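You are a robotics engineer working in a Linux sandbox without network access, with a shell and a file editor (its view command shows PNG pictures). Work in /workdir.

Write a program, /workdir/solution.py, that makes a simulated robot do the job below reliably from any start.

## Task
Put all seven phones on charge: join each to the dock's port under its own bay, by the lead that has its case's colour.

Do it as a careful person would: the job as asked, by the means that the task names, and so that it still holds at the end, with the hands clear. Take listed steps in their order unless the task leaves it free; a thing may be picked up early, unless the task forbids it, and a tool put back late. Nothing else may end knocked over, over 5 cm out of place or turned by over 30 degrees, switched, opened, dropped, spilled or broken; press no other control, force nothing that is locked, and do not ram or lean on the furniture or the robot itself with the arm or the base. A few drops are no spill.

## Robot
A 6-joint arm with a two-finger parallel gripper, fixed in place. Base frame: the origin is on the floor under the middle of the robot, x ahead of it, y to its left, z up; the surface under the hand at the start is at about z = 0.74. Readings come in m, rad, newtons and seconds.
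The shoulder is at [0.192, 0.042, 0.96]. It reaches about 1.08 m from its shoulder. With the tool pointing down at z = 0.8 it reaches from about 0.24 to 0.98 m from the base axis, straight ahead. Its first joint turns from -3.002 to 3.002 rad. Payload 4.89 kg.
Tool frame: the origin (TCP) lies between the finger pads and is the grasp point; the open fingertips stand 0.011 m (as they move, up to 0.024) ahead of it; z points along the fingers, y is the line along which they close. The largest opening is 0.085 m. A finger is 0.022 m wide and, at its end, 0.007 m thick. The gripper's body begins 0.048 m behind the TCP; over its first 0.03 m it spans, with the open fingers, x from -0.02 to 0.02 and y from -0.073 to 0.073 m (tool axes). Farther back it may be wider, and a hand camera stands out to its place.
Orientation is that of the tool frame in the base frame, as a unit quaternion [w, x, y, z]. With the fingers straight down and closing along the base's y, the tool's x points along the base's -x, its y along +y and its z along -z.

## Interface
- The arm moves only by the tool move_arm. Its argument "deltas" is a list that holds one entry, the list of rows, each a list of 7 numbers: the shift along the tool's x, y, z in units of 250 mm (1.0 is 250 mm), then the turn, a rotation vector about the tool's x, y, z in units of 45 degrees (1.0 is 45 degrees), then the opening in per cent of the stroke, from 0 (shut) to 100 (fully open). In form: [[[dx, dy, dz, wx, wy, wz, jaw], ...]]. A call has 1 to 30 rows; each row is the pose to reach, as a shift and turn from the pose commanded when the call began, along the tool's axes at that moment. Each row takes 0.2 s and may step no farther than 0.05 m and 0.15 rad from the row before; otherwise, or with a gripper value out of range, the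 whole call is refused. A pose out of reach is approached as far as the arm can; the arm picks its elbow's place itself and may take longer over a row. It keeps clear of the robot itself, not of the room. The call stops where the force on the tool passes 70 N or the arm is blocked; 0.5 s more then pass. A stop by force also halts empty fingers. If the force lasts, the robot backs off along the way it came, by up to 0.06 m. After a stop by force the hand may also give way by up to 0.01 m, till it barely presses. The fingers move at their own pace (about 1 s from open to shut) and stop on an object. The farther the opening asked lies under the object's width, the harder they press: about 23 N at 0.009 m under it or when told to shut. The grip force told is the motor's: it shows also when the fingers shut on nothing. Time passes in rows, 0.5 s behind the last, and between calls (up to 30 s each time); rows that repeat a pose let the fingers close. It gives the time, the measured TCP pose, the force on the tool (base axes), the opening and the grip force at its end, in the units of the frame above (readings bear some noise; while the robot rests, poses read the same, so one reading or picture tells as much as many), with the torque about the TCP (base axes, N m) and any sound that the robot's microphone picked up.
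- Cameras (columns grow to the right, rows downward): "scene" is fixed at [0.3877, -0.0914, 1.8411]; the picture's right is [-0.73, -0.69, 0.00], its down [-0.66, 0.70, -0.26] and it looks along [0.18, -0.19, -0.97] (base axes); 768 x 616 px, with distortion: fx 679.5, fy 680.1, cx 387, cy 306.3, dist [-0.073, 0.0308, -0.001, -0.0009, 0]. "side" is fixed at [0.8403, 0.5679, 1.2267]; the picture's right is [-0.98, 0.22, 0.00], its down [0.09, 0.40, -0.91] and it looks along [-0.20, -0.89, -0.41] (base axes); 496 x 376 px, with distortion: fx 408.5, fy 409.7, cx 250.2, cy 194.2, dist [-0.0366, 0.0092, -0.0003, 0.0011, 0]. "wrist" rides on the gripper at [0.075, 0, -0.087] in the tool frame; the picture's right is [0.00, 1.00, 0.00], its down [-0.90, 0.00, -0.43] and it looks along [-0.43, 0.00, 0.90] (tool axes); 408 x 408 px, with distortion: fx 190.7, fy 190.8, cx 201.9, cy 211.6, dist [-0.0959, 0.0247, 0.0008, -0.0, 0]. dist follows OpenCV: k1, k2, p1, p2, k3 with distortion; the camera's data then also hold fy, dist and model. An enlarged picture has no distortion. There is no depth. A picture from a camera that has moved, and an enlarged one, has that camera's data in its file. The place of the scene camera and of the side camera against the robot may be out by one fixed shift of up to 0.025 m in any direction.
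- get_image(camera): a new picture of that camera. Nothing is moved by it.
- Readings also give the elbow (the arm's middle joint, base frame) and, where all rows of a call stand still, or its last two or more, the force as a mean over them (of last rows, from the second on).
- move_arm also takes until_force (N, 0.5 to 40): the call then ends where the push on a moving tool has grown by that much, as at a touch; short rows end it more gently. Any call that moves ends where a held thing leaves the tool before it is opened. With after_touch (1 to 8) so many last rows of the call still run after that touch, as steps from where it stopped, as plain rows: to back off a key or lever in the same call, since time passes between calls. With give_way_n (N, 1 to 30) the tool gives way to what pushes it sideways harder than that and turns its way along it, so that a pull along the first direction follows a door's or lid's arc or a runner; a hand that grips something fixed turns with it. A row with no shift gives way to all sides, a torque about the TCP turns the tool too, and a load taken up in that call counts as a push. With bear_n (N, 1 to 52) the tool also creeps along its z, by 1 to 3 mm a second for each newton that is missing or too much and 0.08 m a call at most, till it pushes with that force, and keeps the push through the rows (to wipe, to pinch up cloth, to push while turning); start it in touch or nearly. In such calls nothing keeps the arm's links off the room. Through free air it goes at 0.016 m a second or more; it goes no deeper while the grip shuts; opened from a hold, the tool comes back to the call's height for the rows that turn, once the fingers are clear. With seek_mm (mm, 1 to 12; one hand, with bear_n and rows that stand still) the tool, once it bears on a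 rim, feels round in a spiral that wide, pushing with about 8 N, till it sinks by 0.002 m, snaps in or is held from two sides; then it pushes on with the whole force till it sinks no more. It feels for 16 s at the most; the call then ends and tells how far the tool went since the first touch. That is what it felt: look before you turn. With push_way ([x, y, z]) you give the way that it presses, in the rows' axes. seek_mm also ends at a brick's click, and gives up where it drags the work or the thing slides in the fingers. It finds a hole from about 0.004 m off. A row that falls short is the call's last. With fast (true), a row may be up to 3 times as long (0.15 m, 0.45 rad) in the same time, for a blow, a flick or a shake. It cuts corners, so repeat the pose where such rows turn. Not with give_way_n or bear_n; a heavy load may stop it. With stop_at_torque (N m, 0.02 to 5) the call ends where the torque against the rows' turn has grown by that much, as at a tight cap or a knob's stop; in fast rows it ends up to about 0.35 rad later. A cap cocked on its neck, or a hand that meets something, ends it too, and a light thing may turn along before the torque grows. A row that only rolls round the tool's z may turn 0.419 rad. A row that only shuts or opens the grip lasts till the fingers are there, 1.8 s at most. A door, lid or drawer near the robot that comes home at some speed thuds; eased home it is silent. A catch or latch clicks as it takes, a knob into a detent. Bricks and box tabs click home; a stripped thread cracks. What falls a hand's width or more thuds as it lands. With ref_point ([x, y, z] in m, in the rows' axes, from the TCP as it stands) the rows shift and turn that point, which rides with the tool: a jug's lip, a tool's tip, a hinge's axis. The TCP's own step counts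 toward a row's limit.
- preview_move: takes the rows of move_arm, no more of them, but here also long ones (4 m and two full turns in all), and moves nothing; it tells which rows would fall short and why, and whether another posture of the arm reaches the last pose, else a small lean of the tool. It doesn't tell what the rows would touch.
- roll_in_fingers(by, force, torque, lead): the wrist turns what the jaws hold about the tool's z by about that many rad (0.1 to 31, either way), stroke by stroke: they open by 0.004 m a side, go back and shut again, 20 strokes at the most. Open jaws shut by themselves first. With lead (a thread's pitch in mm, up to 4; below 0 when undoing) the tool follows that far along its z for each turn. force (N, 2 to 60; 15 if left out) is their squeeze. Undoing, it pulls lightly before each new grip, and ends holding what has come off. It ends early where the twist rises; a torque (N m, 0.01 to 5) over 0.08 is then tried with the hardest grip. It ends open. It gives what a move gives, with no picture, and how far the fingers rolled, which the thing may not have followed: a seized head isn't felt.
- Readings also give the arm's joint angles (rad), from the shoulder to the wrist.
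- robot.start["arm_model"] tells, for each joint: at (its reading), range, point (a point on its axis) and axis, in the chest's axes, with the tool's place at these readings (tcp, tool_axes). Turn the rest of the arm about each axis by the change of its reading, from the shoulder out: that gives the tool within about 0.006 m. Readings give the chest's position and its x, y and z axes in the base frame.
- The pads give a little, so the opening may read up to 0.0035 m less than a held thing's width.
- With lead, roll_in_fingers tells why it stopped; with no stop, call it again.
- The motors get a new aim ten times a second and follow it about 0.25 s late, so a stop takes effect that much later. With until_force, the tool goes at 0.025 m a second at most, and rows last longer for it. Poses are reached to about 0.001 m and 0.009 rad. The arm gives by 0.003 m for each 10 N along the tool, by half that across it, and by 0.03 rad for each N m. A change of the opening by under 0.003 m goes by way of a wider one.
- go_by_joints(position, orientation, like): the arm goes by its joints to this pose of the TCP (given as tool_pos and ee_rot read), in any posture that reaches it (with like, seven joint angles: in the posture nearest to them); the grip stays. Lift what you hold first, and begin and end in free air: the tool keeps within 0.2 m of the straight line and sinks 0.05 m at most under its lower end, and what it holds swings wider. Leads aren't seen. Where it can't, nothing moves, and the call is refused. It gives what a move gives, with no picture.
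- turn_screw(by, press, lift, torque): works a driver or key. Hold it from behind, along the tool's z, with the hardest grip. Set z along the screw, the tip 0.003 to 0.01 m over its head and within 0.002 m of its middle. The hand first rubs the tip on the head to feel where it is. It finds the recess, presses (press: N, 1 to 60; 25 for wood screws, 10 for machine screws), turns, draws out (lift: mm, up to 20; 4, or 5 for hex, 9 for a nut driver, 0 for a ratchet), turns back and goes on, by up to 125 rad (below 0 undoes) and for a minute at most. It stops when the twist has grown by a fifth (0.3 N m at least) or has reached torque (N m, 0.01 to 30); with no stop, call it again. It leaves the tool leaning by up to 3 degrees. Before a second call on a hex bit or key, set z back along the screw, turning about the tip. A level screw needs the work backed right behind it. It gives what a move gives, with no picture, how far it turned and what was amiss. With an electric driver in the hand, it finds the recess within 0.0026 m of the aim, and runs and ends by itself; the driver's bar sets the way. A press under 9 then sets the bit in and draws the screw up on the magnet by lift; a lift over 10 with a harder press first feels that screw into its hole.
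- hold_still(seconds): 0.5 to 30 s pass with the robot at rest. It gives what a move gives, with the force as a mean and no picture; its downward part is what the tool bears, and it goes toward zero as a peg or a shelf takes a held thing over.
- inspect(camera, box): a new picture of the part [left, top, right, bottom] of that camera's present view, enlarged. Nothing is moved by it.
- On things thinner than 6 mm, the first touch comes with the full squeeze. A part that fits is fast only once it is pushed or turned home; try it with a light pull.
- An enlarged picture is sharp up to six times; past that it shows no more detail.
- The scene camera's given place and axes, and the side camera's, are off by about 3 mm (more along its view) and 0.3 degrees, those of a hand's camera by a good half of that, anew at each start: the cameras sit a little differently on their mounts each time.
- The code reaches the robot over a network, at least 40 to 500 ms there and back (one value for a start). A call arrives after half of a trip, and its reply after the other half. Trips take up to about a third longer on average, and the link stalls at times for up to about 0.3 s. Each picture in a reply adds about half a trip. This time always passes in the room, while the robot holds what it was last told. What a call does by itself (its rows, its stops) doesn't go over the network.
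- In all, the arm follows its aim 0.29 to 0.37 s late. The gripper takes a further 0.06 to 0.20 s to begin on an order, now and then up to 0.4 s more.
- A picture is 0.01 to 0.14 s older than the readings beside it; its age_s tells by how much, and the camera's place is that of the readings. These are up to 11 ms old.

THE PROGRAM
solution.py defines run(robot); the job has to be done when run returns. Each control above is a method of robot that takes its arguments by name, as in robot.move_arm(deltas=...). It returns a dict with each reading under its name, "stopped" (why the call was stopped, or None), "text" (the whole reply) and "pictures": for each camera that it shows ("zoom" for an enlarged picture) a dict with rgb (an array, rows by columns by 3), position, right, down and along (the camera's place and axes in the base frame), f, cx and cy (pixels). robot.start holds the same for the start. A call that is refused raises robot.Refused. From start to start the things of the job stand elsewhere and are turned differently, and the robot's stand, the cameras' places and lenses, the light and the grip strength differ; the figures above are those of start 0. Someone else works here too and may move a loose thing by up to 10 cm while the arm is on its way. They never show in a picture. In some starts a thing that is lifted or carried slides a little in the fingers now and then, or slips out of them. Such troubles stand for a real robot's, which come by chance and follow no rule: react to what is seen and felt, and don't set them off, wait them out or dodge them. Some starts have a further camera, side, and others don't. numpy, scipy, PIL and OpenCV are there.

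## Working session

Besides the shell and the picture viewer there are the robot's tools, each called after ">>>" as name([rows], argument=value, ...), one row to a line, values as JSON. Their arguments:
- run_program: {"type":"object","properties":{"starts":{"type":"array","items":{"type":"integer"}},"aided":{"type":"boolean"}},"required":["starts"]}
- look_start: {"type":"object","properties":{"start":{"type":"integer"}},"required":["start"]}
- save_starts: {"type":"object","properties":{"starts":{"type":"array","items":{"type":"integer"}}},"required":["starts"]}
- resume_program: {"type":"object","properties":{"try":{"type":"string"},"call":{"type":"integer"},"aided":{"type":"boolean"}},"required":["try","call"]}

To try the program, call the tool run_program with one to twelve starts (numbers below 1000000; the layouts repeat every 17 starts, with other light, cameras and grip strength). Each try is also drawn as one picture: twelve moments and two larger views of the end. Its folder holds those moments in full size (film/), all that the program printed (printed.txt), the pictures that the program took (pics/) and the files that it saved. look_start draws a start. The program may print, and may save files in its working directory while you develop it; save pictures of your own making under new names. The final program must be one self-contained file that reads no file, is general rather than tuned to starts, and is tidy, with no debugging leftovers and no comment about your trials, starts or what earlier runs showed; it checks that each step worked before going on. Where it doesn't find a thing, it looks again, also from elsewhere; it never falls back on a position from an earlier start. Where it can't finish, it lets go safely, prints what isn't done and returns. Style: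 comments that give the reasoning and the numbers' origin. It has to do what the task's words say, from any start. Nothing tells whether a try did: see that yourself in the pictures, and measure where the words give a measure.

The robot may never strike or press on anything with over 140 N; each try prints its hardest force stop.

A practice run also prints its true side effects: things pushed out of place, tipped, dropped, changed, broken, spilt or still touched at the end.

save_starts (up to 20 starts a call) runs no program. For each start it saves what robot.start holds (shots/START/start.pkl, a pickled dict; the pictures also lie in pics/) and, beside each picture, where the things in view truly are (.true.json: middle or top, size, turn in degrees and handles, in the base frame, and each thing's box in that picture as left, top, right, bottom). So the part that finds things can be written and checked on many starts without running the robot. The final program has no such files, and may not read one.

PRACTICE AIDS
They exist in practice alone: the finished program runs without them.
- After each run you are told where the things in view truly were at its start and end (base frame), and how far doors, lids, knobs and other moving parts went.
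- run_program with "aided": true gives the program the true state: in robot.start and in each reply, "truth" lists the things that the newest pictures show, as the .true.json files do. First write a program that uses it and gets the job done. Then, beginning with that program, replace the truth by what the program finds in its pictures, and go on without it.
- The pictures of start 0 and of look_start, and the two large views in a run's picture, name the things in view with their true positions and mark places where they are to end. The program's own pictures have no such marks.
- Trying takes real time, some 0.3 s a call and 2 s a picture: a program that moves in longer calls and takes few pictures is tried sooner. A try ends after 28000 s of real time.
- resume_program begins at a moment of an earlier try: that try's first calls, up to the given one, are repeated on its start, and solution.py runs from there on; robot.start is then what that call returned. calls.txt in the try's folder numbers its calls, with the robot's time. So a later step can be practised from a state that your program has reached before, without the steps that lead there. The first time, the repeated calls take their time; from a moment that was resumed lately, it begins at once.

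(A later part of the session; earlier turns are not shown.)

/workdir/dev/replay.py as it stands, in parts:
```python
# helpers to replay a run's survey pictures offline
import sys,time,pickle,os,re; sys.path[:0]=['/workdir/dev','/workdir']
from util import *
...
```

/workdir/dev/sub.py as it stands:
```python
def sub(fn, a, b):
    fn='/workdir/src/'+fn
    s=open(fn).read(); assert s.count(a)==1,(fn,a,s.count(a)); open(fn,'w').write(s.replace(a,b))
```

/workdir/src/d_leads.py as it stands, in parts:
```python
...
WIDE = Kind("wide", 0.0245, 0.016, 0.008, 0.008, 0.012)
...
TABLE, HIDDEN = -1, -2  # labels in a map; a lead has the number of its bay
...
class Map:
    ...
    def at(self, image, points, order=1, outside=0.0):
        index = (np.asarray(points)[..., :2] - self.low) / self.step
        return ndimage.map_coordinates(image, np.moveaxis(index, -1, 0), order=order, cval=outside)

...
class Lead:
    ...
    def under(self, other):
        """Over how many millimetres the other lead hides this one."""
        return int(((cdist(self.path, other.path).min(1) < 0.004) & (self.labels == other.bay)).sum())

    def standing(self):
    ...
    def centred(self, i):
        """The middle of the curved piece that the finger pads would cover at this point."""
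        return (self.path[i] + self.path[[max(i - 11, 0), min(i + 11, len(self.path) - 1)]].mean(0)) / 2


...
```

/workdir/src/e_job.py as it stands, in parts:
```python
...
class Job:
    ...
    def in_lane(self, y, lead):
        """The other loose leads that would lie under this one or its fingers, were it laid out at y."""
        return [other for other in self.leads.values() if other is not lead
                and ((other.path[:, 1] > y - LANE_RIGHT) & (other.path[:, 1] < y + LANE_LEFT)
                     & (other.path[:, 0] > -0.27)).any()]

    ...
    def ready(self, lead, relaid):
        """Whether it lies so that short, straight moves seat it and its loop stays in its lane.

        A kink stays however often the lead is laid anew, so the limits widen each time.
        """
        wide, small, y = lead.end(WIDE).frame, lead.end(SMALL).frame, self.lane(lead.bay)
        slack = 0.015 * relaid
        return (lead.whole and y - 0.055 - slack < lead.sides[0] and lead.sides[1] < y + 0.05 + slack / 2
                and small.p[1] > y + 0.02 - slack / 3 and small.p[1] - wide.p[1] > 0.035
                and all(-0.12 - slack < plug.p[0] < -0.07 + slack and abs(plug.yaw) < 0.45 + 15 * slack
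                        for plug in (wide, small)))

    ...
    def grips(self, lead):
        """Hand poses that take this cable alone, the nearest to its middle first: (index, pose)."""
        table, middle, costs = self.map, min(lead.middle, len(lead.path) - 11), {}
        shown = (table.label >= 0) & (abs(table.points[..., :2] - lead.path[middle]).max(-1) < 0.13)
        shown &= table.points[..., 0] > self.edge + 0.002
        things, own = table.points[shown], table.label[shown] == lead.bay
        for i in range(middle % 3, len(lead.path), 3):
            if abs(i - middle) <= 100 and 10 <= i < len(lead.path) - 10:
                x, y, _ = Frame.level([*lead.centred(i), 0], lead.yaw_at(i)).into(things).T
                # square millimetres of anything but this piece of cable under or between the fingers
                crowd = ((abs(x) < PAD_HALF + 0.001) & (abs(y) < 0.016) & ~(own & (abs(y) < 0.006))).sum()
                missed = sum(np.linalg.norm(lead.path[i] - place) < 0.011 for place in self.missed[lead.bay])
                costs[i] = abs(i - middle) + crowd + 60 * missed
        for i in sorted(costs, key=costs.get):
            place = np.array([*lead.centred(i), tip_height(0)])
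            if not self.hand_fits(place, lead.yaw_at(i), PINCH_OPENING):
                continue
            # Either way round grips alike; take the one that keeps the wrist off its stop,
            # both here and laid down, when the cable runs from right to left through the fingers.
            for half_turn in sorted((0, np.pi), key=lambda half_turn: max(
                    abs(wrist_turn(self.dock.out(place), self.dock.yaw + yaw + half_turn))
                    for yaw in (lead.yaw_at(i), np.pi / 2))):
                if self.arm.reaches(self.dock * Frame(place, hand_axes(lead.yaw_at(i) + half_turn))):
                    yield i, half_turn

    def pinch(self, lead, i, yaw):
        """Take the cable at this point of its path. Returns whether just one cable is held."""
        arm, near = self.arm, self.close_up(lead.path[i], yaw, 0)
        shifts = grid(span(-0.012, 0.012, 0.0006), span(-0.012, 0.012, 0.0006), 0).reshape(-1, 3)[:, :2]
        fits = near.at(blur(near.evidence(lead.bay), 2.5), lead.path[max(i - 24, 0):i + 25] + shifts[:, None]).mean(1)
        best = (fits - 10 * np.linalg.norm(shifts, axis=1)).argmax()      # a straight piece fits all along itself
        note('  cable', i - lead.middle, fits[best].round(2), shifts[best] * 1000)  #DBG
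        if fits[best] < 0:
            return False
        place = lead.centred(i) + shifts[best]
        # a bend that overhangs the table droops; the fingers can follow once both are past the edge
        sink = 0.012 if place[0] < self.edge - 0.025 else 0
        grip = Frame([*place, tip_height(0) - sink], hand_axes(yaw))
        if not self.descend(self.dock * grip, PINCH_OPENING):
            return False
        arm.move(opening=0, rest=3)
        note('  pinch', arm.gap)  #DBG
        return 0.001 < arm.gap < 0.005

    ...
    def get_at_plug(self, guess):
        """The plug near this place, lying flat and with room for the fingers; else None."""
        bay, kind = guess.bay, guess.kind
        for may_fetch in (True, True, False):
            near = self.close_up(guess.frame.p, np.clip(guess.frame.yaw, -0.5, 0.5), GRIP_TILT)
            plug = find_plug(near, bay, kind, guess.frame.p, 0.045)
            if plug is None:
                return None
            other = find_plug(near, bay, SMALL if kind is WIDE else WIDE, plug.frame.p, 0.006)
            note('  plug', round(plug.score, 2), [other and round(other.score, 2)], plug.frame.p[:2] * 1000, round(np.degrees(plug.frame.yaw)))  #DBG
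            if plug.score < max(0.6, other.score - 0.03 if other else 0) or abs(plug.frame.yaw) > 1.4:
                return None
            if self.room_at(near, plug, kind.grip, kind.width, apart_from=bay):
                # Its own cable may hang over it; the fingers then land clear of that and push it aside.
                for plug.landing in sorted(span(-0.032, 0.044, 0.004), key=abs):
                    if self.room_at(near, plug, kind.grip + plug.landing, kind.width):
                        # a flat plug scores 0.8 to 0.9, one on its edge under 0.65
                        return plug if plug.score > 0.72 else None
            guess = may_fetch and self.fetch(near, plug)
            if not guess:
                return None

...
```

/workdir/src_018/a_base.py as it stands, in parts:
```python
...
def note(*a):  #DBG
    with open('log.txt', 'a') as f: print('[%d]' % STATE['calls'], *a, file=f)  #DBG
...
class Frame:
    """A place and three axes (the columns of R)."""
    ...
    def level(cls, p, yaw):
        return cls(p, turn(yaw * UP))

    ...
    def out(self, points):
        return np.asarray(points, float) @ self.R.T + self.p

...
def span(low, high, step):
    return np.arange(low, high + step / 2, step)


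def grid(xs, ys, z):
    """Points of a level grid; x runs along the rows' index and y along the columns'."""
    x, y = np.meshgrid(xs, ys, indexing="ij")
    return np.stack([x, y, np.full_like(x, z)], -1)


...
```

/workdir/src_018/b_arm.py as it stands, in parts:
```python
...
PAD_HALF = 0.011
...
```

View /workdir/v/s.png

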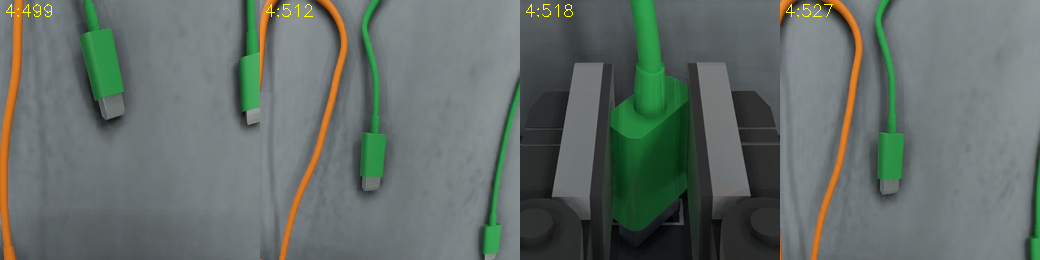

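```bash
cd /workdir; cat > /tmp/p.py <<'EOF'
import sys; sys.path[:0]=['/workdir/dev']
from sub import sub
sub('d_leads.py','''        """Over how many millimetres the other lead hides this one."""
        return int(((cdist(self.path, other.path).min(1) < 0.004) & (self.labels == other.bay)).sum())
''','''        """How surely the other lead would come along if this one were lifted by its middle.

        It counts the millimetres that the other hides. Those near the middle count most: farther
        out the other slides off, which decides between two leads that each lie once on top.
        """
        hidden = np.flatnonzero((cdist(self.path, other.path).min(1) < 0.004) & (self.labels == other.bay))
        return (0.3 + 2 * np.exp(-abs(hidden - self.middle) / 40)).sum() * (len(hidden) > 1)
''')
sub('e_job.py','''        return [other for other in self.leads.values()
                if other is not lead and lead.under(other) > max(1, other.under(lead))]
''','''        return [other for other in self.leads.values() if other is not lead and lead.under(other) > other.under(lead)]
''')
sub('e_job.py','''        place = lead.centred(i) + shifts[best]
''','''        place = lead.centred(i) + shifts[best]
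        # A second cable between the fingers would fill a sixth of that room or more. If it is a
        # seated one, it would come along with its phone.
        between = Frame.level([*place, 0], yaw).out(grid(span(-PAD_HALF, PAD_HALF, 0.001), span(-0.007, 0.007, 0.001), 0))
        labels = near.at(near.label, between, order=0, outside=HIDDEN)
        if ((labels >= 0) & (labels != lead.bay)).mean() > 0.02: note('    > foreign', ((labels >= 0) & (labels != lead.bay)).mean())  #DBG
        if ((labels >= 0) & (labels != lead.bay)).mean() > 0.1:
            return False
''')
sub('e_job.py','''            if abs(i - middle) <= 100 and 10 <= i < len(lead.path) - 10:
''','''            if abs(i - middle) <= 100 and 1000 * (WIDE.length + PAD_HALF) < i < len(lead.path) - 10:
''')
sub('e_job.py','0.45 + 15 * slack','0.45 + 25 * slack')
sub('e_job.py','abs(plug.frame.yaw) > 1.4','abs(plug.frame.yaw) > 2.0')
EOF
python3 /tmp/p.py; ./build.sh; cat dev/replay.py | head -40
```

```text
1475 solution.py
# helpers to replay a run's survey pictures offline
import sys,time,pickle,os,re; sys.path[:0]=['/workdir/dev','/workdir']
from util import *
os.chdir('/tmp')
from solution import *
def setup(r):
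    log=open(f'/workdir/runs/{r}/log.txt').read().split('\n')
    l=[x for x in log if ' dock [' in x][0]; c0=int(l[1:l.index(']')])
    v=[float(x) for x in re.findall(r'-?\d+\.\d*',l)]
    dock=Frame.level(np.array(v[:3])/1000,np.radians(v[3]))
    B=bycall(r); cs=list(B)
    cases=case_colours(View(getpic(B[cs[1]])),dock)
    surveys={}
    for c in cs:
        if c>c0:
            p=json.load(open(B[c][:-4]+'.json'))
            if dock.into(np.array(p['position']))[2]>0.33: surveys[c]=B[c]
    return dock,cases,surveys,B
```

```bash
cd /workdir && ls && cat build.sh && wc -l src/*.py && cat src/z_stress.py
```

```text
__pycache__
build.sh
dev
pics
runs
shots
solution.py
src
src_018
src_old
start0
v
#!/bin/bash
cd /workdir
if [ "$1" = final ]; then cat src/*.py | grep -v '#DBG' > solution.py; else cat src/*.py > solution.py; fi
python3 -m py_compile solution.py && wc -l solution.py
  174 src/a_base.py
  207 src/b_arm.py
   89 src/c_dock.py
  324 src/d_leads.py
  657 src/e_job.py
    9 src/y_debug.py
   15 src/z_stress.py
 1475 total
def stress(job):  #DBG
    rng = np.random.default_rng(int(np.asarray(job.arm.robot.start['pictures']['wrist']['rgb']).sum()))  #DBG
    arm = job.arm; send = arm._send; left = [3]  #DBG
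    def _send(path, options):  #DBG
        high = [k for k, f in enumerate(path) if f.p[2] > 0.74 + (0.08 if arm.gap < 0.005 else 0.04)]  #DBG
        if arm.opening == 0 and arm.gap > 0.001 and len(path) > 8 and high and not options and left[0] and rng.random() < (0.13 if arm.gap < 0.005 else 0.04):  #DBG
            left[0] -= 1  #DBG
            k = rng.choice(high)  #DBG
            send(path[:k + 1], options)  #DBG
            note('    > DROP', job.dock.into(arm.pose.p) * 1000)  #DBG
            arm.opening = arm.gap + 0.008; send([arm.aim] * 3, {})  #DBG
            arm.opening = 0; send([arm.aim] * 3, {})  #DBG
            return 'the held thing left the tool'  #DBG
        return send(path, options)  #DBG
    arm._send = _send  #DBG
```

```bash
cd /workdir && cat src/e_job.py
```

```text
# ---------------------------------------------------------------- the job

FAST, CARRY, FEEL = 0.22, 0.10, 0.025   # m/s; until_force allows no more than the last
TRAVEL = 0.135          # TCP above the table: fingertips 4 cm over the phones and seated leads
GRIP_TILT = np.radians(5)               # keeps the gripper's body off the dock's front
PINCH_OPENING = 0.013   # round a cable, and narrow enough to fit into the bend
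SPARE_OPENING = 0.009   # round a plug
MAP_LOW, MAP_HIGH = (-0.42, -0.76), (0.14, 0.52)
SURVEY_X = -0.14        # from above here one picture takes in all from the table's edge to the dock
OTHER_X = (-0.03, -0.30)                # from these the glare and the floor fall elsewhere
HANG_X = -0.047         # a lead laid down from here has its plugs some 7 cm before the dock
LANE_RIGHT, LANE_LEFT = 0.065, 0.088    # from a lane's middle: what its plugs and the fingers need
PARKING = (-0.66, 0.39)                 # the table runs on past both ends of the dock
HOME = 0.002            # a plug that stands out by more hasn't snapped in
SNUG = 0.0009           # three times the scatter in seeing that; a plug beyond it is pressed again
PATIENCE = 3600         # seconds after which nothing new is begun; the job takes about 1000


class Job:
    """Works from left to right, one bay at a time.

    A seated lead can't be moved, and its loop would pin down whatever lay under it. So each bay's
    lane is cleared first, its lead is laid out straight in it, and only then plugged in.
    """

    def __init__(self, robot):
        self.arm = Arm(robot)
        self.dock = self.sockets = self.cases = None
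        self.edge = MAP_LOW[0]
        self.map = Map(MAP_LOW, MAP_HIGH, 0.001)
        self.leads = {}                             # the loose leads, by bay
        self.seated = [{} for _ in range(BAYS)]     # how far each plug in an opening stands out
        self.missed = [[] for _ in range(BAYS)]     # where the fingers have just missed each cable
        self.examined = set()                       # doubtful leads looked into since one was last moved
        self.dodge = [0.0] * BAYS                   # shift of each lane, to where the fingers have room
        self.veer = [0.0] * BAYS                    # how far beside the hand a kinked lead's plugs land

    # ---- getting about

    def travel(self, pose, opening=None):
        """Go to a pose by way of the travelling height. Returns whether the hand got there."""
        arm = self.arm

        def raised(frame):
            return frame.shifted(max(0.0, self.dock.p[2] + TRAVEL - frame.p[2]) * UP)

        legs = [(leg, FAST) for leg in (raised(arm.aim), raised(pose), pose)]
        stopped = arm.move(*legs, opening=opening)
        if stopped == OUT_OF_REACH and arm.aim.p[2] > self.dock.p[2] + TRAVEL - 0.01:
            # the joints' way may sink 5 cm under its lower end
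            stopped = (arm.move((arm.aim.shifted(0.05 * UP), FAST)) not in (None, OUT_OF_REACH)
                       or arm.go_by_joints(raised(pose).shifted(0.05 * UP)) or arm.move((pose, FAST)))
        return not stopped

    def go_look(self, place, yaw, tilt, points=None, opening=None):
        """A picture from a place and toward a heading, of these points; all in the dock's frame."""
        pose = self.arm.viewpoint(self.dock.out(place), self.dock.yaw + yaw, tilt)
        if pose is None or not self.travel(pose, opening):
            return None
        return self.arm.look(None if points is None else self.dock.out(points))

    def descend(self, pose, opening):
        """Feel down to a pose, from above all that stands here. Returns whether nothing was in the way."""
        if not self.travel(Frame([*pose.p[:2], self.dock.p[2] + TRAVEL - 0.035], pose.R), opening):
            return False
        self.arm.move((pose.shifted(0.010 * UP), FEEL), (pose.shifted(-0.002 * UP), 0.008), until_force=3)
        note('  down', pose.R.T @ (self.arm.pose.p - pose.p) * 1000)  #DBG
        return self.arm.pose.p[2] < pose.p[2] + 0.002       # a cable under a finger is 3.6 mm

    def let_go(self, opening):
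        """Open just enough, and rise clear of what was held."""
        self.arm.move(opening=opening, rest=3)
        self.arm.move((self.arm.aim.shifted(0.02 * UP - 0.003 * self.dock.R[:, 0]), 0.04))

    def hand_fits(self, tips, yaw, opening):
        """Whether the hand, with its tips on the table here, stays off the dock and the seated plugs.

        The fingers' linkage widens upward: by 13 mm a side at the ports' height, 31 mm at the sockets'.
        """
        parts = [(grid([0.0], span(-DOCK_HALF, DOCK_HALF, 0.005), 0), 0.036),
                 (grid(span(0, DOCK_DEPTH, 0.005), [-DOCK_HALF - 0.02, DOCK_HALF + 0.02], 0), 0.036)]
        for bay, plugs in enumerate(self.seated):
            parts += [(grid(span(-0.035, 0, 0.005), [self.mouth(bay, kind)[1]], 0),
                       kind.width / 2 + (0.013 if kind is WIDE else 0.031)) for kind in plugs]
        hand = Frame.level([*tips[:2], 0], yaw)
        return not any((abs(hand.into(points)[..., :2]) < [0.02, opening / 2 + side]).all(-1).any()
                       for points, side in parts)

    # ---- the dock

    def dock_guesses(self):
        """Where the fixed cameras put the dock (the arm may hide it), then places around the hand."""
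        start = self.arm.robot.start
        for camera in ("scene", "side"):
            if camera in start["pictures"]:
                yield find_dock(View(start["pictures"][camera]))[1]
        bearing = np.arctan2(start["tool_pos"][1], start["tool_pos"][0])
        for by in (0, -0.6, 0.6, -1.2, 1.2):
            yield Frame.level(0.65 * heading(bearing + by) + TABLE_GUESS * UP, bearing + by)

    def locate_dock(self):
        """Find the dock with the wrist camera, the second time from right in front of it."""
        for self.dock in self.dock_guesses():
            for again in (False, True):
                view = self.go_look([-0.10, 0, 0.38], 0, 0)
                if view is None:
                    break
                score, self.dock = find_dock(view, self.dock if again else None, CLEAR_ROWS + 10)
                note('dock', round(score, 2), self.dock.p * 1000, round(np.degrees(self.dock.yaw), 1))  #DBG
                if score < 0.5:     # the dock scores 0.6 to 0.8, other things under 0.45
                    break
            else:
                self.cases = case_colours(view, self.dock)
                return True
        return False

    def touch_table(self):
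        """Measure the table's height with the fingertips, on a bare spot."""
        arm, table = self.arm, self.map
        room = ndimage.distance_transform_edt(table.label == TABLE) * table.step
        x, y = table.points[..., 0], table.points[..., 1]
        room[(x < -0.2) | (x > -0.06)] = 0
        best = (np.minimum(room, 0.035) - 0.01 * abs(y)).argmax()
        spot = self.dock.out(table.points.reshape(-1, 3)[best] * [1, 1, 0])
        pose = Frame(spot + tip_height(GRIP_TILT) * UP, hand_axes(self.dock.yaw, GRIP_TILT))
        touched = (self.travel(pose.shifted(0.03 * UP), WIDE.width)
                   and arm.move((pose.shifted(-0.02 * UP), 0.008), until_force=3))
        if touched:
            self.dock.p[2] = arm.pose.p[2] - tip_height(GRIP_TILT)
        note('table', self.dock.p[2] * 1000, room.ravel()[best], 'edge', self.edge)  #DBG
        return bool(touched)

    def measure_dock(self, aside):
        """Find ports and sockets to a few tenths of a millimetre, in five close views of the front."""
        views = []
        for y, yaw, tilt in [(-0.235, 0.5, 0.55), (-0.15, -0.5, 0.35), (-0.015, 0.0, 0.8),
                             (0.12, 0.55, 0.35), (0.205, -0.5, 0.55)]:
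            sight = hand_axes(yaw + aside, tilt + 0.42)[:, 2]     # the camera looks 0.42 rad past the fingers
            views.append(self.go_look([0, y, 0.04] - 0.22 * sight, yaw + aside, tilt,
                                      [[0, y + a, b] for a in (-0.085, 0.085) for b in (0.01, 0.07)], FULL_OPENING))
        fit = fit_dock([view for view in views if view], self.dock)
        if fit:
            self.dock, self.arm.mount, self.sockets = fit
        note('dock', self.dock.p * 1000, np.degrees(self.dock.yaw))  #DBG
        return bool(fit)

    def learn_dock(self):
        for aside in (0.0, 0.2, -0.2):
            if self.locate_dock():
                self.photograph(-0.15, 0.15)
                self.edge = self.map.front_edge()
                if self.touch_table() and self.measure_dock(aside):
                    return True
        return False

    def mouth(self, bay, kind):
        return bay_middle(bay) + PORT_AT if kind is WIDE else self.sockets[bay]

    def check(self, bay):
        """See from straight above which plugs sit in this bay's openings, and how deep."""
        middle = bay_middle(bay) + [-0.025, PORT_AT[1] / 2, 0]
        view = self.go_look(middle + 0.24 * UP, 0, GRIP_TILT, middle + grid([-0.05, 0.03], [-0.045, 0.045], 0.05))
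        for kind in (WIDE, SMALL) if view else ():
            mouth = self.mouth(bay, kind)
            top = Map(mouth - [0.07, 0.03, 0], mouth + [0, 0.03, 0], 0.0003, mouth[2] + kind.height / 2)
            top.add(view, self.dock, self.cases, self.edge)
            self.seated[bay][kind] = stands_out(top, bay, kind, mouth)
            if self.seated[bay][kind] is None:
                del self.seated[bay][kind]
            else:
                self.leads.pop(bay, None)

    def home(self, bay, kinds=(WIDE, SMALL)):
        return all(self.seated[bay].get(kind, np.inf) < HOME for kind in kinds)

    # ---- knowing where the leads are

    def photograph(self, low, high, x=SURVEY_X):
        """Renew the map between these values of y, in strips of at most 0.32 m; other views add to it."""
        borders = np.linspace(low, high, int(np.ceil((high - low) / 0.32)) + 1)
        strips = list(zip(borders[:-1], borders[1:]))
        if self.dock.into(self.arm.aim.p)[1] > (low + high) / 2:
            strips.reverse()
        for y in np.mean(strips, axis=1):
            band = np.array([y - 0.161, y + 0.161])
            view = self.go_look([x, y, 0.38], 0, -0.12, grid([x - 0.2, x + 0.17], band, 0))
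            if view:
                if x == SURVEY_X:
                    self.map.forget(band)
                self.map.add(view, self.dock, self.cases, self.edge, band)

    def survey(self, *ranges, x=SURVEY_X):
        """Look at these ranges of y, or at the whole table, and trace the leads there anew."""
        ranges = [np.clip([low - 0.05, high + 0.05], MAP_LOW[1], MAP_HIGH[1])
                  for low, high in ranges or [(MAP_LOW[1], MAP_HIGH[1])]]
        if np.ptp(ranges) <= 0.32 * len(ranges):
            ranges = [(np.min(ranges), np.max(ranges))]
        for low, high in ranges:
            self.photograph(low, high, x)
        for bay in range(BAYS):
            lead = self.leads.pop(bay, None)
            if self.seated[bay]:
                continue
            if not lead or any(lead.sides[1] > low - 0.1 and lead.sides[0] < high + 0.1 for low, high in ranges):
                lead = find_lead(self.map, bay, self.edge)
            if lead:
                self.leads[bay] = lead
        keep(self.map, [l.end(k) for l in self.leads.values() for k in (WIDE, SMALL)], [l.path for l in self.leads.values()])  #DBG

    def close_up(self, place, yaw, tilt):
        """A fine map of what is round a place, seen from above it with the hand turned to yaw."""
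        place = np.array([*place[:2], 0.0])
        view = self.go_look(place + 0.2 * UP, yaw, tilt, place + grid([-0.06, 0.06], [-0.06, 0.06], 0))
        near = Map(place - 0.08, place + 0.08, 0.0004)
        if view:
            near.add(view, self.dock, self.cases, self.edge)
        return near

    def lane(self, bay):
        """y of the middle of a lead that lies ready for this bay.

        Seating the wide plug shoves the small one some 2 cm to the left; from here it then lies
        midway between its own wide plug and that of the bay before.
        """
        return bay_middle(bay)[1] + PORT_AT[1] - 0.010 + self.dodge[bay]

    def in_lane(self, y, lead):
        """The other loose leads that would lie under this one or its fingers, were it laid out at y."""
        return [other for other in self.leads.values() if other is not lead
                and ((other.path[:, 1] > y - LANE_RIGHT) & (other.path[:, 1] < y + LANE_LEFT)
                     & (other.path[:, 0] > -0.27)).any()]

    def on_top(self, lead):
        return [other for other in self.leads.values() if other is not lead and lead.under(other) > other.under(lead)]

    def ready(self, lead, relaid):
        """Whether it lies so that short, straight moves seat it and its loop stays in its lane.

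        A kink stays however often the lead is laid anew, so the limits widen each time.
        """
        wide, small, y = lead.end(WIDE).frame, lead.end(SMALL).frame, self.lane(lead.bay)
        slack = 0.015 * relaid
        return (lead.whole and y - 0.055 - slack < lead.sides[0] and lead.sides[1] < y + 0.05 + slack / 2
                and small.p[1] > y + 0.02 - slack / 3 and small.p[1] - wide.p[1] > 0.035
                and all(-0.12 - slack < plug.p[0] < -0.07 + slack and abs(plug.yaw) < 0.45 + 25 * slack
                        for plug in (wide, small)))

    # ---- moving a whole lead

    def grips(self, lead):
        """Hand poses that take this cable alone, the nearest to its middle first: (index, pose)."""
        table, middle, costs = self.map, min(lead.middle, len(lead.path) - 11), {}
        shown = (table.label >= 0) & (abs(table.points[..., :2] - lead.path[middle]).max(-1) < 0.13)
        shown &= table.points[..., 0] > self.edge + 0.002
        things, own = table.points[shown], table.label[shown] == lead.bay
        for i in range(middle % 3, len(lead.path), 3):
            if abs(i - middle) <= 100 and 1000 * (WIDE.length + PAD_HALF) < i < len(lead.path) - 10:
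                x, y, _ = Frame.level([*lead.centred(i), 0], lead.yaw_at(i)).into(things).T
                # square millimetres of anything but this piece of cable under or between the fingers
                crowd = ((abs(x) < PAD_HALF + 0.001) & (abs(y) < 0.016) & ~(own & (abs(y) < 0.006))).sum()
                missed = sum(np.linalg.norm(lead.path[i] - place) < 0.011 for place in self.missed[lead.bay])
                costs[i] = abs(i - middle) + crowd + 60 * missed
        for i in sorted(costs, key=costs.get):
            place = np.array([*lead.centred(i), tip_height(0)])
            if not self.hand_fits(place, lead.yaw_at(i), PINCH_OPENING):
                continue
            # Either way round grips alike; take the one that keeps the wrist off its stop,
            # both here and laid down, when the cable runs from right to left through the fingers.
            for half_turn in sorted((0, np.pi), key=lambda half_turn: max(
                    abs(wrist_turn(self.dock.out(place), self.dock.yaw + yaw + half_turn))
< truncated lines 273-381 >
...:, 0])
        stopped = (arm.move((arc[0], 0.04), *[(pose, CARRY) for pose in arc[1:]])
                   or arm.move((before, CARRY), (laying[0].shifted(clear), 0.07), rest=3)
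                   or arm.move(*[(pose, 0.07) for pose in laying]))
        if stopped and arm.gap > 0.001:
            self.lower()
        self.let_go(PINCH_OPENING)
        if stopped:
            return self.survey()
        self.survey((y - 0.05, y + 0.05), lead.sides)
        laid = self.leads.get(lead.bay)
        if laid and laid.whole and abs(i - lead.middle) < 8:
            wide, small = laid.path[[0, -1], 1] - y
            if wide < small and 0.012 < abs(wide + small) / 2 < 0.05:     # a sound lead lands within 8 mm
                self.veer[lead.bay] = np.clip(self.veer[lead.bay] + (wide + small) / 2, -0.03, 0.03)
        if lead.bay in self.leads:  #DBG
            l = self.leads[lead.bay]  #DBG
            note('  laid', *[(np.r_[(l.end(k).frame.p[:2] - [0, y]) * 1000, np.degrees(l.end(k).frame.yaw)]).round() for k in (WIDE, SMALL)], len(l.path), ((np.array(l.sides) - y) * 1000).round(), 'v%d' % (1000 * self.veer[l.bay]))  #DBG

    def lower(self):
        """Bring what is held down to the free table, so that it needn't be dropped."""
        arm = self.arm
        place = self.dock.into(arm.aim.p)
        place = self.dock.out([np.clip(place[0] - place[2], self.edge + 0.03, -0.09), place[1], 0.045])
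        arm.move((Frame(place, arm.aim.R), FEEL), until_force=5)

    def lay_out(self, bay, afresh):
        """Get this bay's lead lying ready in a clear lane. Returns the lead, or None."""
        moved = [0] * BAYS
        while sum(moved) < 14 and moved[bay] < 6 and self.in_time():
            for x in (SURVEY_X, *OTHER_X):
                if bay not in self.leads:
                    self.survey(x=x)
            lead = self.leads.get(bay)
            if lead is None:
                break
            needed = self.in_lane(self.lane(bay), lead)
            if not needed and self.ready(lead, moved[bay]) and (moved[bay] or not afresh):
                # a wavy lead reaches out of its lane; a finger and half a plug take 28 mm
                needed = [other for other in self.leads.values()
                          if other is not lead and cdist(lead.path[:25], other.path).min() < 0.028]
                if not needed:
                    return lead
            needed = needed or [lead]
            for one in needed:
                needed += [other for other in self.on_top(one) if other not in needed]
            one = min(needed, key=lambda one: 2 * len(self.on_top(one)) + moved[one.bay] + 0.5 * (one is lead))
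            if (not one.whole or one.standing()) and one.bay not in self.examined:
                self.examine(one)
            else:
                moved[one.bay] += 1
                self.relay(one, bay)
        return None

    # ---- one plug

    def room_at(self, near, plug, along, width, apart_from=None):
        """Whether fingers that are open round this width can come down so far along the plug's axis."""
        side = width / 2 + span(0.002, 0.013, 0.001)
        landing = plug.frame.out(grid(along + span(-0.012, 0.012, 0.001), np.r_[side, -side], 0))
        labels = near.at(near.label, landing, order=0, outside=plug.bay)
        crowd = ((labels >= 0) & (labels != apart_from)).mean()
        if apart_from is None: note('  room', round(along * 1000), round(crowd, 3))  #DBG
        # a cable across a finger's place fills 7 % of it
        return crowd < 0.03 and self.hand_fits(plug.frame.out([along, 0, 0]), plug.frame.yaw, width + SPARE_OPENING)

    def fetch(self, near, plug):
        """Slide a hemmed-in plug to where it has most room, held by either end or just behind it.

        Returns that place, or None if the fingers can't get at it anywhere.
        """
        arm, kind = self.arm, plug.kind
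        behind = -kind.length / 2 - PAD_HALF
        holds = ([(along, kind.width) for along in (0.0, -0.011, 0.005, -0.016, 0.010, 0.015)]
                 + [(behind - by, 2 * CABLE_RADIUS) for by in (0.002, 0.006, 0.010, 0.014)])
        along, width = next((hold for hold in holds if self.room_at(near, plug, *hold)), (None, None))
        if along is None:
            return None
        # the wide plug before its port; the small one midway between two ports, ahead of their cables' bends
        place = self.mouth(plug.bay, WIDE) + ([-0.07, 0, 0] if kind is WIDE else [-0.04, BAY_PITCH / 2, 0])
        goal = Plug(plug.bay, kind, place, 0.0, 0.0)
        grip = Frame([along, 0, tip_height(0) - kind.height / 2], hand_axes(0))
        if self.descend(self.dock * plug.frame * grip, width + SPARE_OPENING):
            arm.move(opening=0, rest=3)
            note('  fetch', arm.gap)  #DBG
            arm.move((arm.aim.shifted(0.003 * UP), 0.01))
            arm.move(((self.dock * goal.frame * grip).shifted(0.001 * UP), FEEL), until_force=4)
        self.let_go(width + SPARE_OPENING)
        return goal

    def get_at_plug(self, guess):
        """The plug near this place, lying flat and with room for the fingers; else None."""
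        bay, kind = guess.bay, guess.kind
        for may_fetch in (True, True, False):
            near = self.close_up(guess.frame.p, np.clip(guess.frame.yaw, -0.5, 0.5), GRIP_TILT)
            plug = find_plug(near, bay, kind, guess.frame.p, 0.045)
            if plug is None:
                return None
            other = find_plug(near, bay, SMALL if kind is WIDE else WIDE, plug.frame.p, 0.006)
            note('  plug', round(plug.score, 2), [other and round(other.score, 2)], plug.frame.p[:2] * 1000, round(np.degrees(plug.frame.yaw)))  #DBG
            if plug.score < max(0.6, other.score - 0.03 if other else 0) or abs(plug.frame.yaw) > 2.0:
                return None
            if self.room_at(near, plug, kind.grip, kind.width, apart_from=bay):
                # Its own cable may hang over it; the fingers then land clear of that and push it aside.
                for plug.landing in sorted(span(-0.032, 0.044, 0.004), key=abs):
                    if self.room_at(near, plug, kind.grip + plug.landing, kind.width):
                        # a flat plug scores 0.8 to 0.9, one on its edge under 0.65
                        return plug if plug.score > 0.72 else None
            guess = may_fetch and self.fetch(near, plug)
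            if not guess:
                return None

    def grasp(self, bay, kind, frame, landing=0.0):
        """Take the plug whose body is at this frame. Returns that frame in the tool's, or None."""
        arm, plug = self.arm, self.dock * frame
        seat = self.dock * self.plug_at(bay, kind, kind.metal + 0.005)
        for tilt in GRIP_TILT + np.radians([0, 5, 10, 15]):      # leaning outward adds reach
            tips = np.array([kind.grip - FINGER_TIP * np.sin(tilt), 0, tip_height(tilt) - kind.height / 2])
            grip = Frame(tips, hand_axes(0, tilt))
            if all(arm.reaches(pose) for pose in (plug * grip, seat * grip, (seat * grip).shifted(0.08 * UP))):
                break
        if not self.descend((plug * grip).shifted(landing * plug.R[:, 0]), kind.width + SPARE_OPENING):
            return None
        if abs(landing) > 0.001:
            arm.move((arm.aim.shifted(0.002 * UP), 0.01))
            arm.move(((plug * grip).shifted(0.001 * UP), 0.01), until_force=3)
            note('  slid', round(landing * 1000), plug.into(arm.pose.p) * 1000 - grip.p * 1000)  #DBG
            self.look_in_hand()  #DBG
        arm.move(opening=0, rest=4)
        note('  grip', arm.gap, round(np.degrees(tilt)))  #DBG
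        if abs(arm.gap - kind.width) > 0.0015:
            return None
        # the fingers centre and align the plug between them
        return Frame(arm.pose.into(plug.p) * [1, 0, 1], grip.R.T)

    def plug_at(self, bay, kind, depth):
        """A plug's frame when its tip is this deep in its opening."""
        return Frame.level(self.mouth(bay, kind) + [depth - kind.tip, 0, 0], 0)

    def hand_at(self, bay, kind, held, depth):
        return self.dock * self.plug_at(bay, kind, depth) * held.inverse()

    def bring(self, bay, kind, held):
        """Carry the held plug to just before its opening. Returns whether it is still held there."""
        arm, ahead = self.arm, self.hand_at(bay, kind, held, -0.02)
        way = (ahead.p - arm.aim.p) * [1, 1, 0]
        # up first, so that the cable lifts off instead of sweeping the other plug round
        stopped = arm.move((arm.aim.shifted(0.01 * UP), 0.03), (ahead.shifted(0.004 * UP - 0.6 * way), 0.06),
                           (ahead, 0.05), (self.hand_at(bay, kind, held, -0.008), 0.01))
        return not stopped and arm.gap > kind.width - 0.003

    def push(self, bay, kind, held):
        """Push the held plug home, feeling for the opening if it meets the rim. Returns whether it went in."""
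        arm, inward, mouth = self.arm, self.dock.R[:, 0], self.hand_at(bay, kind, held, 0).p
        arm.move((self.hand_at(bay, kind, held, kind.metal + 0.005), 0.005), until_force=14)    # it snaps at 10 N
        note('  push', self.dock.R.T @ (arm.pose.p - mouth) * 1000, self.dock.R.T @ arm.force, arm.heard, arm.gap)  #DBG
        if "snap" not in arm.heard and arm.gap > kind.width - 0.003:
            self.look_in_hand()  #DBG
            arm.move(rest=3, bear_n=16, seek_mm=4, push_way=(arm.aim.R.T @ inward).tolist())
            note('  push', self.dock.R.T @ (arm.pose.p - mouth) * 1000, self.dock.R.T @ arm.force, arm.heard, arm.gap)  #DBG
        return "snap" in arm.heard or (arm.pose.p - mouth) @ inward > kind.metal - 0.001

    def look_in_hand(self):  #DBG
        return self.arm.look(self.arm.pose.out(grid([-0.036, 0.022], [-0.02, 0.02], 0.02)))  #DBG

    def put_back(self, kind, held, place):
        """Draw the held plug straight back from the dock and set it down at this place."""
        arm = self.arm
        lying = self.dock * Frame.level([place[0], place[1], kind.height / 2], 0) * held.inverse()
        back = np.clip((arm.aim.p - lying.p) @ self.dock.R[:, 0], 0, 0.025)
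        arm.move((arm.aim.shifted(-back * self.dock.R[:, 0]), 0.01))
        arm.move((lying.shifted(0.012 * UP), FEEL), (lying, 0.008), until_force=5)

    def grasp_seated(self, bay, kind):
        return self.grasp(bay, kind, self.plug_at(bay, kind, kind.metal - self.seated[bay][kind]))

    def plug_in(self, guess):
        """Seat the plug that lies about here. Returns whether it is seen to be home."""
        bay, kind = guess.bay, guess.kind
        for _ in range(3):
            note('PLUG', bay, kind.name, guess.frame.p[:2] * 1000)  #DBG
            if kind in self.seated[bay]:
                # a plug that slid back in the fingers is only part way in, and needs a fresh grip
                held = self.grasp_seated(bay, kind)
                if held:
                    self.push(bay, kind, held)
            else:
                guess = plug = self.get_at_plug(guess)
                if plug is None:
                    break
                held = self.grasp(bay, kind, plug.frame, plug.landing)
                if held and not (self.bring(bay, kind, held) and self.push(bay, kind, held)) and self.arm.gap > 0.002:
                    self.put_back(kind, held, plug.frame.p)
            self.let_go(kind.width + SPARE_OPENING)
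            self.check(bay)
            if self.seated[bay].get(kind, np.inf) < SNUG:
                break
        return self.home(bay, [kind])

    def unplug(self, bay):
        """Undo a half-done bay; the small plug goes first, as it stands in the hand's way to the wide one."""
        for kind, aside in ((SMALL, 0.03), (WIDE, -0.03)):
            if kind in self.seated[bay] and (kind is SMALL or SMALL not in self.seated[bay]):
                note('UNPLUG', bay, kind.name)  #DBG
                held = self.grasp_seated(bay, kind)
                if held:
                    self.put_back(kind, held, [-0.085, self.lane(bay) + aside])
                self.let_go(kind.width + SPARE_OPENING)
                self.check(bay)

    # ---- all of it

    def in_time(self):
        if STATE['calls'] > 760: return False  #DBG
        return self.arm.reply["clock"] - self.arm.robot.start["clock"] < PATIENCE

    def charge(self, bay):
        """Connect one phone, starting over from a freshly laid lead if a step goes wrong."""
        # a seated lead in the next bay hangs over the lane's right side
        squeezed = 0.018 if any(self.seated[bay + 1:bay + 2]) else 0
        # a wavy lead falls the same way each time, so each new attempt is from another place
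        for attempt, dodge in enumerate((0, 0, -0.015, 0.015, -0.03)):
            if self.home(bay) or not self.in_time():
                return
            self.dodge[bay] = squeezed + dodge
            self.dodge[bay] += STATE.get('dodge', [0] * 7)[bay] * (not attempt)  #DBG
            self.unplug(bay)
            if self.seated[bay]:
                continue
            if attempt:
                self.survey()
            lead = self.lay_out(bay, afresh=attempt > 0)
            if lead is None:
                return
            wide, small = lead.end(WIDE), lead.end(SMALL)
            # the cable hands about a third of the wide plug's way on to the small one
            small.frame.p += [-0.35 * wide.frame.p[0], 0.018, 0]
            if self.plug_in(wide):
                self.plug_in(small)

    def run(self):
        """Returns what isn't done."""
        if not self.learn_dock():
            return ["the dock wasn't found, so no phone is connected"]
        for _ in range(3):
            self.survey()
            for bay in range(BAYS):
                self.charge(bay)
                if bay == STATE.get('upto'): return ['dbg']  #DBG
            # later work may have pulled an earlier plug
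            note('FINAL')  #DBG
            for bay in reversed(range(BAYS)):
                self.check(bay)
            if all(self.home(bay) for bay in range(BAYS)) or not self.in_time():
                break
        return [f"phone {bay + 1} from the left isn't connected" for bay in range(BAYS) if not self.home(bay)]

    def withdraw(self):
        arm = self.arm
        if arm.opening == 0:
            self.lower()
            self.let_go(arm.gap + SPARE_OPENING)
        clear = arm.aim.shifted(max(0.0, TABLE_GUESS + 0.25 - arm.aim.p[2]) * UP)
        arm.move((arm.nearest(clear) or clear, CARRY))


def run(robot):
    job = Job(robot)
    import time; t0 = time.time()  #DBG
    stress(job)  #DBG
    try:
        undone = job.run()
    except robot.Refused as refusal:
        undone = [f"the robot refused a move ({refusal}), and the job is unfinished"]
    job.withdraw()
    print("Not done: " + "; ".join(undone) if undone else "All seven phones are connected.")
    print(round(time.time() - t0), round(time.process_time()), STATE)  #DBG
```

```bash
cd /workdir && sed -n 270,385p src/e_job.py
```

```text
            # both here and laid down, when the cable runs from right to left through the fingers.
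            for half_turn in sorted((0, np.pi), key=lambda half_turn: max(
                    abs(wrist_turn(self.dock.out(place), self.dock.yaw + yaw + half_turn))
                    for yaw in (lead.yaw_at(i), np.pi / 2))):
                if self.arm.reaches(self.dock * Frame(place, hand_axes(lead.yaw_at(i) + half_turn))):
                    yield i, half_turn

    def pinch(self, lead, i, yaw):
        """Take the cable at this point of its path. Returns whether just one cable is held."""
        arm, near = self.arm, self.close_up(lead.path[i], yaw, 0)
        shifts = grid(span(-0.012, 0.012, 0.0006), span(-0.012, 0.012, 0.0006), 0).reshape(-1, 3)[:, :2]
        fits = near.at(blur(near.evidence(lead.bay), 2.5), lead.path[max(i - 24, 0):i + 25] + shifts[:, None]).mean(1)
        best = (fits - 10 * np.linalg.norm(shifts, axis=1)).argmax()      # a straight piece fits all along itself
        note('  cable', i - lead.middle, fits[best].round(2), shifts[best] * 1000)  #DBG
        if fits[best] < 0:
            return False
        place = lead.centred(i) + shifts[best]
        # A second cable between the fingers would fill a sixth of that room or more. If it is a
        # seated one, it would come along with its phone.
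        between = Frame.level([*place, 0], yaw).out(grid(span(-PAD_HALF, PAD_HALF, 0.001), span(-0.007, 0.007, 0.001), 0))
        labels = near.at(near.label, between, order=0, outside=HIDDEN)
        if ((labels >= 0) & (labels != lead.bay)).mean() > 0.02: note('    > foreign', ((labels >= 0) & (labels != lead.bay)).mean())  #DBG
        if ((labels >= 0) & (labels != lead.bay)).mean() > 0.1:
            return False
        # a bend that overhangs the table droops; the fingers can follow once both are past the edge
        sink = 0.012 if place[0] < self.edge - 0.025 else 0
        grip = Frame([*place, tip_height(0) - sink], hand_axes(yaw))
        if not self.descend(self.dock * grip, PINCH_OPENING):
            return False
        arm.move(opening=0, rest=3)
        note('  pinch', arm.gap)  #DBG
        return 0.001 < arm.gap < 0.005

    def laying_path(self, y, hang, yaw):
        """From hanging with its tips at the table to lying flat: the hand swings round the tips.

        A lead laid on this arc stays straight, and its plugs tip over onto their flat sides.
        The arc ends 4 cm up: lower down, the twist in the pinched bend spreads the plugs apart.
        """
        # past the dock's ends there is room to keep farther from the table's edge
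        x = HANG_X + (0.035 if abs(y) > DOCK_HALF + 0.09 else 0)
        run = min(hang, x - self.edge - 0.02)
        return [self.dock * Frame([x - run * np.cos(a), y, tip_height(0) + 0.003 + hang * np.sin(a)], hand_axes(yaw))
                for a in np.radians(span(12, 90, 6.5))[::-1]]

    def places_for(self, lead, bay):
        """Where this lead may be laid while that bay is worked on, the best first."""
        if lead.bay == bay and not self.in_lane(self.lane(bay), lead):
            return [self.lane(bay)]
        waiting = [b for b in range(BAYS) if not self.seated[b] and b != lead.bay]

        def covers(y, b):
            return -LANE_RIGHT - 0.06 < y - self.lane(b) < LANE_LEFT + 0.055

        def cost(y):
            """About how many further moves this place would cause."""
            return (sum(0.6 + (other.bay < lead.bay) for other in self.in_lane(y, lead))
                    + any(covers(y, b) for b in waiting if b < lead.bay) + 0.5 * abs(y - self.lane(lead.bay)))

        taken = [bay] + [b for b in range(BAYS) if self.seated[b]]
        return sorted((y for y in span(*PARKING, 0.01) if not any(covers(y, b) for b in taken)), key=cost)

    def brush(self, place, yaw):
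        """Lay a standing bend flat, by passing the shut fingers over it and down beyond it."""
        arm, yaw = self.arm, wrap(2 * yaw) / 2
        across = np.array([*place, tip_height(0)]) + np.outer([-0.035, 0.02, 0.055], heading(yaw + np.pi / 2))
        # the loop stands at least 35 mm high; a lying plug is 8 mm
        path = [self.dock * Frame(point + up * UP, hand_axes(yaw)) for point, up in zip(across, (0.026, 0.022, 0.01))]
        note('BRUSH', place * 1000, round(np.degrees(yaw)))  #DBG
        if (all(self.hand_fits(point, yaw, 0) for point in across) and all(map(arm.reaches, path))
                and self.descend(path[0], PINCH_OPENING / 2)):
            arm.move(*[(pose, FEEL) for pose in path[1:]], until_force=5)

    def examine(self, lead):
        """A lead gripped off its middle gets a lasting kink, so first get to see all of it, lying flat."""
        self.examined.add(lead.bay)
        for x in (*OTHER_X, SURVEY_X):
            note('EXAMINE', lead.bay, x, len(lead.path), lead.middle)  #DBG
            if x == SURVEY_X and lead.standing():
                self.brush(*lead.standing())
                self.survey(lead.sides)
            elif x != SURVEY_X and not lead.whole:
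                self.survey(lead.sides, x=x)
            lead = self.leads.get(lead.bay, lead)

    def relay(self, lead, bay):
        """Lift a lead by its bend and lay it down pointing at the dock, wide plug on the right."""
        arm, dock = self.arm, self.dock
        self.examined.clear()
        i, half_turn = next(self.grips(lead), (None, None))
        if i is None:
            return self.survey()
        hang = LEAD_LENGTH / 2 + 0.001 * abs(i - lead.middle) + WIDE.metal      # of the longer side
        clear = 0.03 * UP
        for y in self.places_for(lead, bay):
            laying = self.laying_path(y - self.veer[lead.bay], hang, np.pi / 2 + half_turn)
            if arm.reaches(laying[0].shifted(clear)) and arm.reaches(laying[-1]):
                break
        note('RELAY', lead.bay, 'for', bay, 'from', lead.path[i] * 1000, 'to', round(y * 1000), 'under', [o.bay for o in self.on_top(lead)], len(lead.path), half_turn > 0)  #DBG
        if not self.pinch(lead, i, lead.yaw_at(i) + half_turn):
            self.missed[lead.bay].append(lead.path[i])
            self.let_go(PINCH_OPENING)
            return self.survey()
        self.missed[lead.bay] = []
        # Rising on an arc toward the plugs peels the lead off the table without dragging it
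        # through the others; the arc ends well short of the dock.
        start, ends = arm.aim, lead.path[[0, -1]].mean(0)
        over = dock.out([min(ends[0], -0.10), ends[1], tip_height(0) + hang])
        top = arm.nearest(Frame(over + clear, start.R)) or start.shifted(hang * UP + clear)
        way = top.p - start.p
        arc = [start.shifted(way * [1 - np.cos(a), 1 - np.cos(a), np.sin(a)]) for a in np.radians(span(4, 90, 8.6))]
        before = laying[0].shifted(clear - 0.05 * dock.R[:, 0])
        stopped = (arm.move((arc[0], 0.04), *[(pose, CARRY) for pose in arc[1:]])
                   or arm.move((before, CARRY), (laying[0].shifted(clear), 0.07), rest=3)
                   or arm.move(*[(pose, 0.07) for pose in laying]))
        if stopped and arm.gap > 0.001:
```

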